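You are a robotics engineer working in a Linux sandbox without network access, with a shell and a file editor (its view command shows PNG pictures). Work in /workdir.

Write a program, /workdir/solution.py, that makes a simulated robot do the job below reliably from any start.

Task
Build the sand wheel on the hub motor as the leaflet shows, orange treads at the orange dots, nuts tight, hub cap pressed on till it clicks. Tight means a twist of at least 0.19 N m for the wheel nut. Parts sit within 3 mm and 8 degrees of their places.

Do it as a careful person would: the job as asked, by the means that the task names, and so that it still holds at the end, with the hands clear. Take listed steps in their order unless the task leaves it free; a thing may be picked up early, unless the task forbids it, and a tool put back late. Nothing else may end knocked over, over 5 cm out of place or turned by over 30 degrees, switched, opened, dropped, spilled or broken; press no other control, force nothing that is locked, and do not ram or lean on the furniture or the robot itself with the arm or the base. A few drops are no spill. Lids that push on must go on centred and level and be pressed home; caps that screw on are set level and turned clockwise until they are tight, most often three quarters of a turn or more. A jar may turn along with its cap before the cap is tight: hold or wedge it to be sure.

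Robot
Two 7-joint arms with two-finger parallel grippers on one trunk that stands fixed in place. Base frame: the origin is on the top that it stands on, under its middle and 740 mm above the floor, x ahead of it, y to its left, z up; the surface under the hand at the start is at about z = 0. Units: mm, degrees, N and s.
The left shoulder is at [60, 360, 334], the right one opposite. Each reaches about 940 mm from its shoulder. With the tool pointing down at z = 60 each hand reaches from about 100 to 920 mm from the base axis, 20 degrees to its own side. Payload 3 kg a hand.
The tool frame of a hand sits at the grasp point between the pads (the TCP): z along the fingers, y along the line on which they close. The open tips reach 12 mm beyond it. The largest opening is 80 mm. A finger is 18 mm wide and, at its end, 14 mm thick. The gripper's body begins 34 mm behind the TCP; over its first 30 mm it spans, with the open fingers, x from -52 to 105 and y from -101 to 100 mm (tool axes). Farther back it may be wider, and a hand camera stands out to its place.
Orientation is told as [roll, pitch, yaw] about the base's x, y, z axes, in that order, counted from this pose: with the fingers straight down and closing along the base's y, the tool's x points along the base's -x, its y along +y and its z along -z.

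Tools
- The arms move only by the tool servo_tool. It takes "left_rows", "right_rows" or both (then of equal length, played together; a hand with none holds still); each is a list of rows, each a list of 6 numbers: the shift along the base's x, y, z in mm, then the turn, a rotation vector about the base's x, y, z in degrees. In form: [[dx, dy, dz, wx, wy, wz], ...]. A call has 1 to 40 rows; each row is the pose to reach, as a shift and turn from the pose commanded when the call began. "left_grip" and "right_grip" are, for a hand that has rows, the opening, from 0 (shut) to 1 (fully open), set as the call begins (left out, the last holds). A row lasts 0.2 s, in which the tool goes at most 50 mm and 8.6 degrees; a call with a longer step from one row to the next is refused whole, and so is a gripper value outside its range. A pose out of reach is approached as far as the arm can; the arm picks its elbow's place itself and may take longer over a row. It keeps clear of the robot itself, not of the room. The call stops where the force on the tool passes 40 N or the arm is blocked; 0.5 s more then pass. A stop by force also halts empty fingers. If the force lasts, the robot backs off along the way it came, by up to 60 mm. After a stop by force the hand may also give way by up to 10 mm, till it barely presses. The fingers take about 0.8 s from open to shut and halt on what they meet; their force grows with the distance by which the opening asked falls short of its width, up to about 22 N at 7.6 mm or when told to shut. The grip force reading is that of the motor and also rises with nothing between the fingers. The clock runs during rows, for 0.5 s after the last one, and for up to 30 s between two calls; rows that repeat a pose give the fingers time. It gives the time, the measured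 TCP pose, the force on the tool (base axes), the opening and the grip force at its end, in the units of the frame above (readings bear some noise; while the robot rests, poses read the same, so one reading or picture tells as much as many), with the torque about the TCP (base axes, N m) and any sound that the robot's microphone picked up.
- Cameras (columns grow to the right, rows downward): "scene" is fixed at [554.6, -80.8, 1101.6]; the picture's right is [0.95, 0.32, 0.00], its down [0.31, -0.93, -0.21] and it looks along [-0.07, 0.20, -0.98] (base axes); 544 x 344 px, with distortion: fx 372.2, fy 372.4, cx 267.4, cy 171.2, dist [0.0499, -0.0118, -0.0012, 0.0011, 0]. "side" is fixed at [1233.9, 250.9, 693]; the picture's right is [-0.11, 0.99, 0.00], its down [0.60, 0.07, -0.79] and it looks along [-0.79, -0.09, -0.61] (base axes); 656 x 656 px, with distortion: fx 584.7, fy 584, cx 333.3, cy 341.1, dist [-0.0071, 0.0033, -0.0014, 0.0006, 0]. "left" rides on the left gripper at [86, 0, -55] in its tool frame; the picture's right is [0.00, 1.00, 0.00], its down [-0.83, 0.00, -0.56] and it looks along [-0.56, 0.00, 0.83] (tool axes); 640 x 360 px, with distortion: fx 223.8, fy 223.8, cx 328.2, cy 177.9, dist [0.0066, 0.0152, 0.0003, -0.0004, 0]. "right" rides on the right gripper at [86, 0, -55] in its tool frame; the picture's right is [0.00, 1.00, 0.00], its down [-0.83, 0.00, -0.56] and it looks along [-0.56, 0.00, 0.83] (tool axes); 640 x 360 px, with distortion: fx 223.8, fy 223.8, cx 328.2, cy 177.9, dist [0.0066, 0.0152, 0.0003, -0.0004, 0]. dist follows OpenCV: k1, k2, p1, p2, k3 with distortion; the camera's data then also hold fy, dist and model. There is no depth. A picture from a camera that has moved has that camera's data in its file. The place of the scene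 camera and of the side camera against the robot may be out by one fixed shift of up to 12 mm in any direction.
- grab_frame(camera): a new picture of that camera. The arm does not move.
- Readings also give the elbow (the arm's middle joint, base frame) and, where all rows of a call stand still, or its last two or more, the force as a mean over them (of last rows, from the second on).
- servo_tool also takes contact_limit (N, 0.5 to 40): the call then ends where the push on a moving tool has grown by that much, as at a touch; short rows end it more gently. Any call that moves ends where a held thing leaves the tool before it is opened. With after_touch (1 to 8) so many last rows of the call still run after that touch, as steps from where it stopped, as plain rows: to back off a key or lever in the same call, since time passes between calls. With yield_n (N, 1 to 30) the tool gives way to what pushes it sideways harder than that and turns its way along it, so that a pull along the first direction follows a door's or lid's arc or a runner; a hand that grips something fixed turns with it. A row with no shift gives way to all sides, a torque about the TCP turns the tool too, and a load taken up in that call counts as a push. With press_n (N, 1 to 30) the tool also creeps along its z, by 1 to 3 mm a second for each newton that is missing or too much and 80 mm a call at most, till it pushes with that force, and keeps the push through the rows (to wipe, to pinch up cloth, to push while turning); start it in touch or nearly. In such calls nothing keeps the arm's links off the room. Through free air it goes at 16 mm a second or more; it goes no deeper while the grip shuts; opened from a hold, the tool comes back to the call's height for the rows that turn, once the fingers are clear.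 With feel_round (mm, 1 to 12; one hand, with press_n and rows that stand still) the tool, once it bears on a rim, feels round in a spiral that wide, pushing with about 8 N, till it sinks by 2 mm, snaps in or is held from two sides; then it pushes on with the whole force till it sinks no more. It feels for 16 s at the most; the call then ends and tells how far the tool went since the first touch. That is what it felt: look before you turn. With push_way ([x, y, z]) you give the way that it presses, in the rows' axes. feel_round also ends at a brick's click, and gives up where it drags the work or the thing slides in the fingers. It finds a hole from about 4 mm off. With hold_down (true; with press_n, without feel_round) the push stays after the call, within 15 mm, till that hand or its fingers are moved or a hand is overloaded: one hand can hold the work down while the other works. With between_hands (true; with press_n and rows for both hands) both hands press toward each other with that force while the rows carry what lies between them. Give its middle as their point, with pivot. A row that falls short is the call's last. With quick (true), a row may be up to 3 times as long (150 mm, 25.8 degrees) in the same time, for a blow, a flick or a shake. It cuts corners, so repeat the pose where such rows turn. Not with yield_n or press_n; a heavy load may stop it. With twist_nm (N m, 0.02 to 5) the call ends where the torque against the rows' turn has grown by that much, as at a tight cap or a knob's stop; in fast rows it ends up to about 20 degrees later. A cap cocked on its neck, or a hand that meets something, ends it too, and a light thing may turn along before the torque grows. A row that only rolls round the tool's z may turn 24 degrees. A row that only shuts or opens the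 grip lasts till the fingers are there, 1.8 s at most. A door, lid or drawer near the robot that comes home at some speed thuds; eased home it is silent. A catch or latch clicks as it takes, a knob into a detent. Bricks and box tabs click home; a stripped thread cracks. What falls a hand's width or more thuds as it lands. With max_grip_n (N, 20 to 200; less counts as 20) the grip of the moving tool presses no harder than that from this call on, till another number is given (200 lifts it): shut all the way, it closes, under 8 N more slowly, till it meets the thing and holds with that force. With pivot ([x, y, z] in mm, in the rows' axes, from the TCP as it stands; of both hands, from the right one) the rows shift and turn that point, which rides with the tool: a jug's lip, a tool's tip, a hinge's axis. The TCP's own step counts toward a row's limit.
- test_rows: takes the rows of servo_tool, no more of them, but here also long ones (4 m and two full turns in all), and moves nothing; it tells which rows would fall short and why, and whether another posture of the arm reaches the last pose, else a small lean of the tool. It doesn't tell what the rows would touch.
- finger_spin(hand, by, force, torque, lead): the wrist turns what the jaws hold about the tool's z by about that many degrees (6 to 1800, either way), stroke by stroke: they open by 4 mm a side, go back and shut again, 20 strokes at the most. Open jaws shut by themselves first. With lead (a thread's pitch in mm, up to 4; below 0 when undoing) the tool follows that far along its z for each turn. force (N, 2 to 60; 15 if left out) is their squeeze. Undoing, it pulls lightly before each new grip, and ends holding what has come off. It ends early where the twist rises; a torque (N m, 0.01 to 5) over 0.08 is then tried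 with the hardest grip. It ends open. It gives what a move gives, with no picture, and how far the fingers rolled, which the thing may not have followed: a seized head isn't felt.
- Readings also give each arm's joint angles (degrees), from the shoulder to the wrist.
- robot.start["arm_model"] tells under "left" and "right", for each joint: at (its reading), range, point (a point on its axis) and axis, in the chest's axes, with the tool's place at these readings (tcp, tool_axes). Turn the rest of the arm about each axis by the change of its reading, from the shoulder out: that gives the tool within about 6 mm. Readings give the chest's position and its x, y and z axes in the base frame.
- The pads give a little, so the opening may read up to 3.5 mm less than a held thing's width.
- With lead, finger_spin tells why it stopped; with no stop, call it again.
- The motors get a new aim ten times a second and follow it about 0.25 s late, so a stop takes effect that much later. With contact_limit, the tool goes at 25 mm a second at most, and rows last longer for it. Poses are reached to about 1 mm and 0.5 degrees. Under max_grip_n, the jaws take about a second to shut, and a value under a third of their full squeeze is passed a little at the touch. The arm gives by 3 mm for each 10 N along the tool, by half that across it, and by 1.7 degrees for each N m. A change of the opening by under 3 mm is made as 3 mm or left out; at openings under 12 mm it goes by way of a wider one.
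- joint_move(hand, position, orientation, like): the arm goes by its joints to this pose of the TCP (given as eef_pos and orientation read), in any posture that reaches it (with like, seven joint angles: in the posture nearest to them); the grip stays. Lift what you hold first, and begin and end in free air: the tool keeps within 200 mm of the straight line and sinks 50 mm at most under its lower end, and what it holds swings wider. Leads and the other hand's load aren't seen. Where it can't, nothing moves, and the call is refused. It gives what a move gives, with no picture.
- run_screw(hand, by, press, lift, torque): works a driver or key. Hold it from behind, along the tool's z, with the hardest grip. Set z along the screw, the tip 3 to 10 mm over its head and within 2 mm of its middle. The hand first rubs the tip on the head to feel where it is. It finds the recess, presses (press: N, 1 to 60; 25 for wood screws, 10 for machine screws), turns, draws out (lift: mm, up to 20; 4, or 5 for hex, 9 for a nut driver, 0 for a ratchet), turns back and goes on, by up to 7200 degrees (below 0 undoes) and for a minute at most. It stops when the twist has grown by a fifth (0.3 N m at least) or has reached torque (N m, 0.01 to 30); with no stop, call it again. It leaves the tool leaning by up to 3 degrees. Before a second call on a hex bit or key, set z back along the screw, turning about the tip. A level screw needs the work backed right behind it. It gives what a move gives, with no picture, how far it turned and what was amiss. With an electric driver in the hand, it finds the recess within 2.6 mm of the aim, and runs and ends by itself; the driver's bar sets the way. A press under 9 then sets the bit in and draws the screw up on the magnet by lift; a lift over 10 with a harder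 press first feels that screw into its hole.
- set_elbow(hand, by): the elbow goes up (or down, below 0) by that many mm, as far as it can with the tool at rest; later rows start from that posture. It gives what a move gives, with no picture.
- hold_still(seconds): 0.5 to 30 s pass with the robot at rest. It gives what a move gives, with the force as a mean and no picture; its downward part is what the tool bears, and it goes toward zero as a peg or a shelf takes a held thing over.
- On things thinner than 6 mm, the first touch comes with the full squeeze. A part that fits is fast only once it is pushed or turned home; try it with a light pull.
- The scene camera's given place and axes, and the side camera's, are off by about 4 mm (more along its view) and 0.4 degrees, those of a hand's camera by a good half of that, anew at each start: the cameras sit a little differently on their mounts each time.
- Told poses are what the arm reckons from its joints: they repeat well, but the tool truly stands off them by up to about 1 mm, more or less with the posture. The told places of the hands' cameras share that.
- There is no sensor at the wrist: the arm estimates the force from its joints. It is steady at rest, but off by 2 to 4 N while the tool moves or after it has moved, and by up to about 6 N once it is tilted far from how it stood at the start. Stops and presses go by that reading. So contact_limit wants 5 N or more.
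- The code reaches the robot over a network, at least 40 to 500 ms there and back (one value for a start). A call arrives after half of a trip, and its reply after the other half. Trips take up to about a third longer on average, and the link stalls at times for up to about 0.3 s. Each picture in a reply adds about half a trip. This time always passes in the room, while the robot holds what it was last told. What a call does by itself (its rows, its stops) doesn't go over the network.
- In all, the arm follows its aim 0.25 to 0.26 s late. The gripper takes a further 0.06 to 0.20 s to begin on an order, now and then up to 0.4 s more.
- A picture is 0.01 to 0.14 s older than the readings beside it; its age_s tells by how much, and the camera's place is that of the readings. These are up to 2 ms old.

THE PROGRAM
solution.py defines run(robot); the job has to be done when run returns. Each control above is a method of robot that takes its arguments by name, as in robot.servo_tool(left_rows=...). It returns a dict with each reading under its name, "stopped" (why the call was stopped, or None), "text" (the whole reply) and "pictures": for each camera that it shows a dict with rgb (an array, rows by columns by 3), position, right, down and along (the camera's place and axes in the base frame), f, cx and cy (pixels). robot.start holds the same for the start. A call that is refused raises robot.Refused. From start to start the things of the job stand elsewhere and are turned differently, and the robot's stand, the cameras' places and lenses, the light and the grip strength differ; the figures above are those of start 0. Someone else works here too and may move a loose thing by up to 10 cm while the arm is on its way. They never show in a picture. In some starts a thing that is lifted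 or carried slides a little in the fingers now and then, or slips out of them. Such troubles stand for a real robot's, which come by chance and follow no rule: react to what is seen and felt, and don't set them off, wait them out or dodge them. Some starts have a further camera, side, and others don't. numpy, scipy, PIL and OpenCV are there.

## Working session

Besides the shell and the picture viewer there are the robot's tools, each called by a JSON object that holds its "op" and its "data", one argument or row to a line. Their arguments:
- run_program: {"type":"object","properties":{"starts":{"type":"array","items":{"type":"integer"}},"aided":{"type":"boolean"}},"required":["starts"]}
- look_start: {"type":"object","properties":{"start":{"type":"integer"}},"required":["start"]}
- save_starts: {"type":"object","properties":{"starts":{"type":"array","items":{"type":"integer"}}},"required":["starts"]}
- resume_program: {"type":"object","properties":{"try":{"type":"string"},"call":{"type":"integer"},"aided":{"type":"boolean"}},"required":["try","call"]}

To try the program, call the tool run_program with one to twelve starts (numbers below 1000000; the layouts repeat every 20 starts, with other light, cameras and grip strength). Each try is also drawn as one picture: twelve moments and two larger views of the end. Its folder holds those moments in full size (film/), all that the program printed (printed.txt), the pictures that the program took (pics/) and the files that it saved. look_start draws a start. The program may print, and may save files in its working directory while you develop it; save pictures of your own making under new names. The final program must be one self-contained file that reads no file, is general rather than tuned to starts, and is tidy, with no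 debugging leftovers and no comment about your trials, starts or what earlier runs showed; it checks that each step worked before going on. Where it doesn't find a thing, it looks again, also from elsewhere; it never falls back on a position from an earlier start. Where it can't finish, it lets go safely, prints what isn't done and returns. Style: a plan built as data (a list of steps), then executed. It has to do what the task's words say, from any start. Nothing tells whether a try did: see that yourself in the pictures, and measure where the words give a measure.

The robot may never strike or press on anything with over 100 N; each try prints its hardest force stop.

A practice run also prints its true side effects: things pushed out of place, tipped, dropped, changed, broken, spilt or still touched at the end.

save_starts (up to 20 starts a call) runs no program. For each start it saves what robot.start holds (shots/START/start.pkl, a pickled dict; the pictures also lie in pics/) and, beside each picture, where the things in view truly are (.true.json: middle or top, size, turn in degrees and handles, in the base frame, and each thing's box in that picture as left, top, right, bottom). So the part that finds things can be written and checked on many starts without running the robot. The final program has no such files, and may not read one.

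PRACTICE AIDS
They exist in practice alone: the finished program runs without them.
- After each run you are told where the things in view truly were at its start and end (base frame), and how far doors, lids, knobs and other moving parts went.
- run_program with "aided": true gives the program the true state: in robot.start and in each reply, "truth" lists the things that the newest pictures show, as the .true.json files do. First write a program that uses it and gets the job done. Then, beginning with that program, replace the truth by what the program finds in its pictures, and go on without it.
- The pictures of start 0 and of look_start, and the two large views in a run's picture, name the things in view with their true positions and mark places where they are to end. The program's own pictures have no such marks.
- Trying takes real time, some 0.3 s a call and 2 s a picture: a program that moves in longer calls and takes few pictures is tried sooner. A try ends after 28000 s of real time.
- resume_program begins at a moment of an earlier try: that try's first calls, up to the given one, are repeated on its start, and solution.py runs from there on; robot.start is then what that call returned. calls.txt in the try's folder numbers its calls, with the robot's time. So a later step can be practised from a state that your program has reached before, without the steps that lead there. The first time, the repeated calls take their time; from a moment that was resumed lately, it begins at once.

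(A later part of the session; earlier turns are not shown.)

View /workdir/view/a.png

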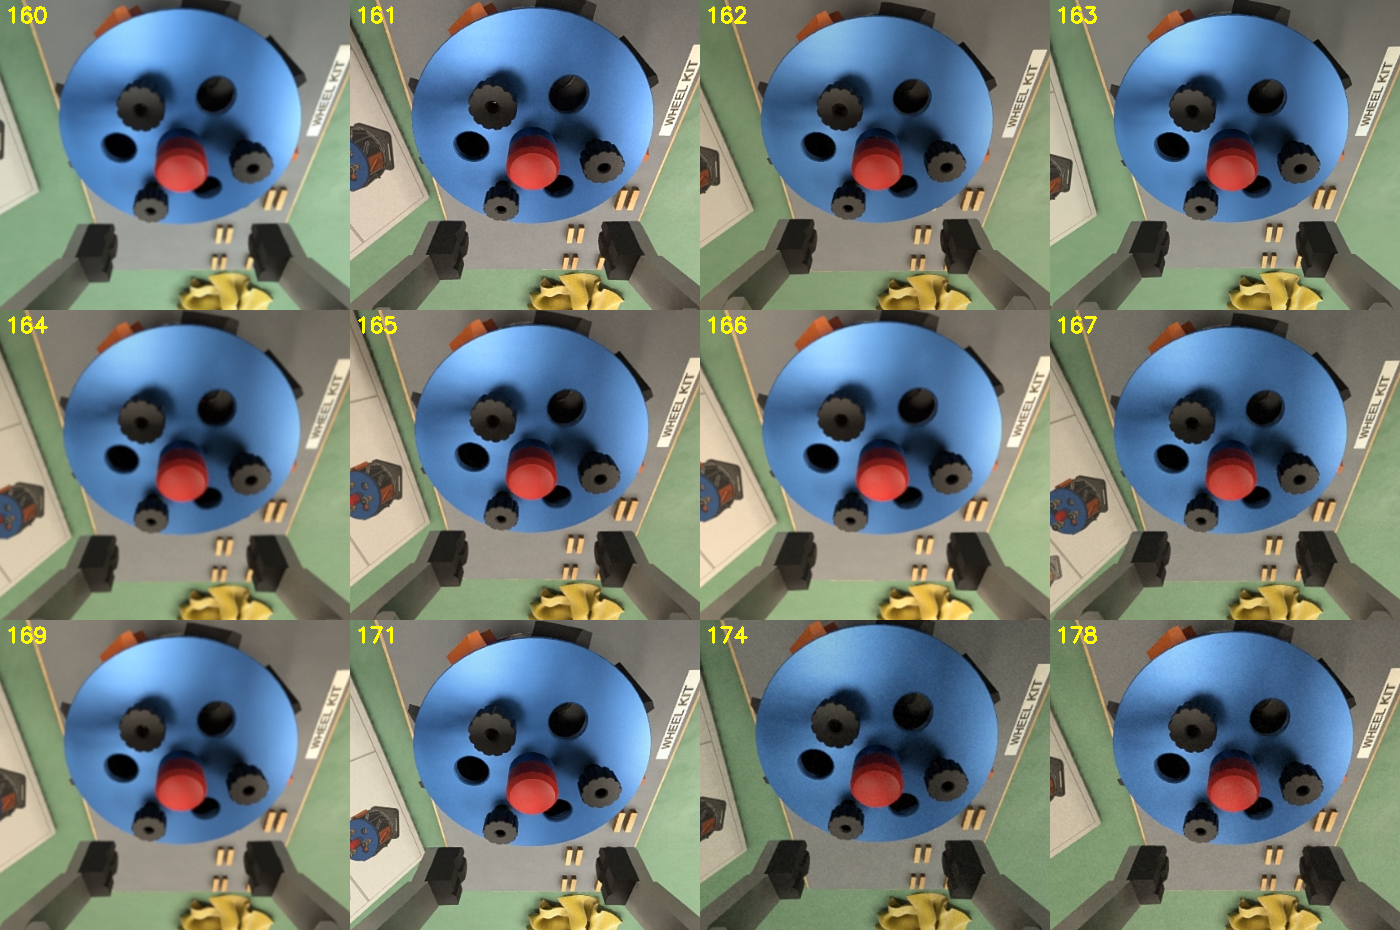

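View /workdir/runs/054_start178/film.png

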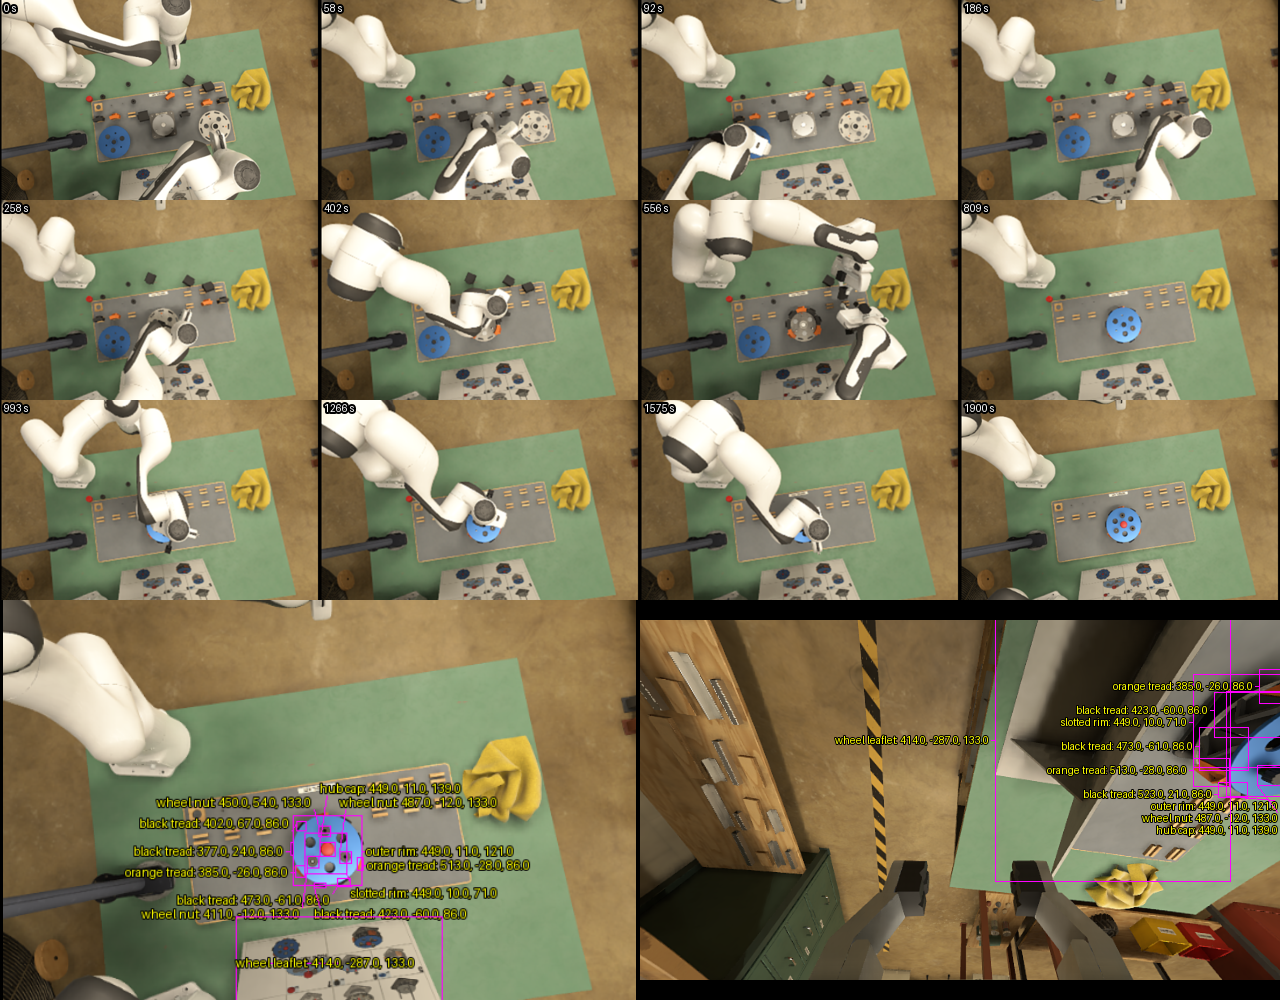

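```bash
cd /workdir && cmp solution.py dev/solution_053_clean.py && echo same && python3 -m py_compile solution.py && echo compiles && wc -l solution.py && grep -nE "open\(|truth|pickle|imwrite|np\.load|np\.save" solution.py | head; ls -d runs/054_* | head -20
```

```text
same
compiles
2116 solution.py
runs/054_start160
runs/054_start161
runs/054_start162
runs/054_start163
runs/054_start164
runs/054_start165
runs/054_start166
runs/054_start167
runs/054_start169
runs/054_start171
runs/054_start174
runs/054_start178
```

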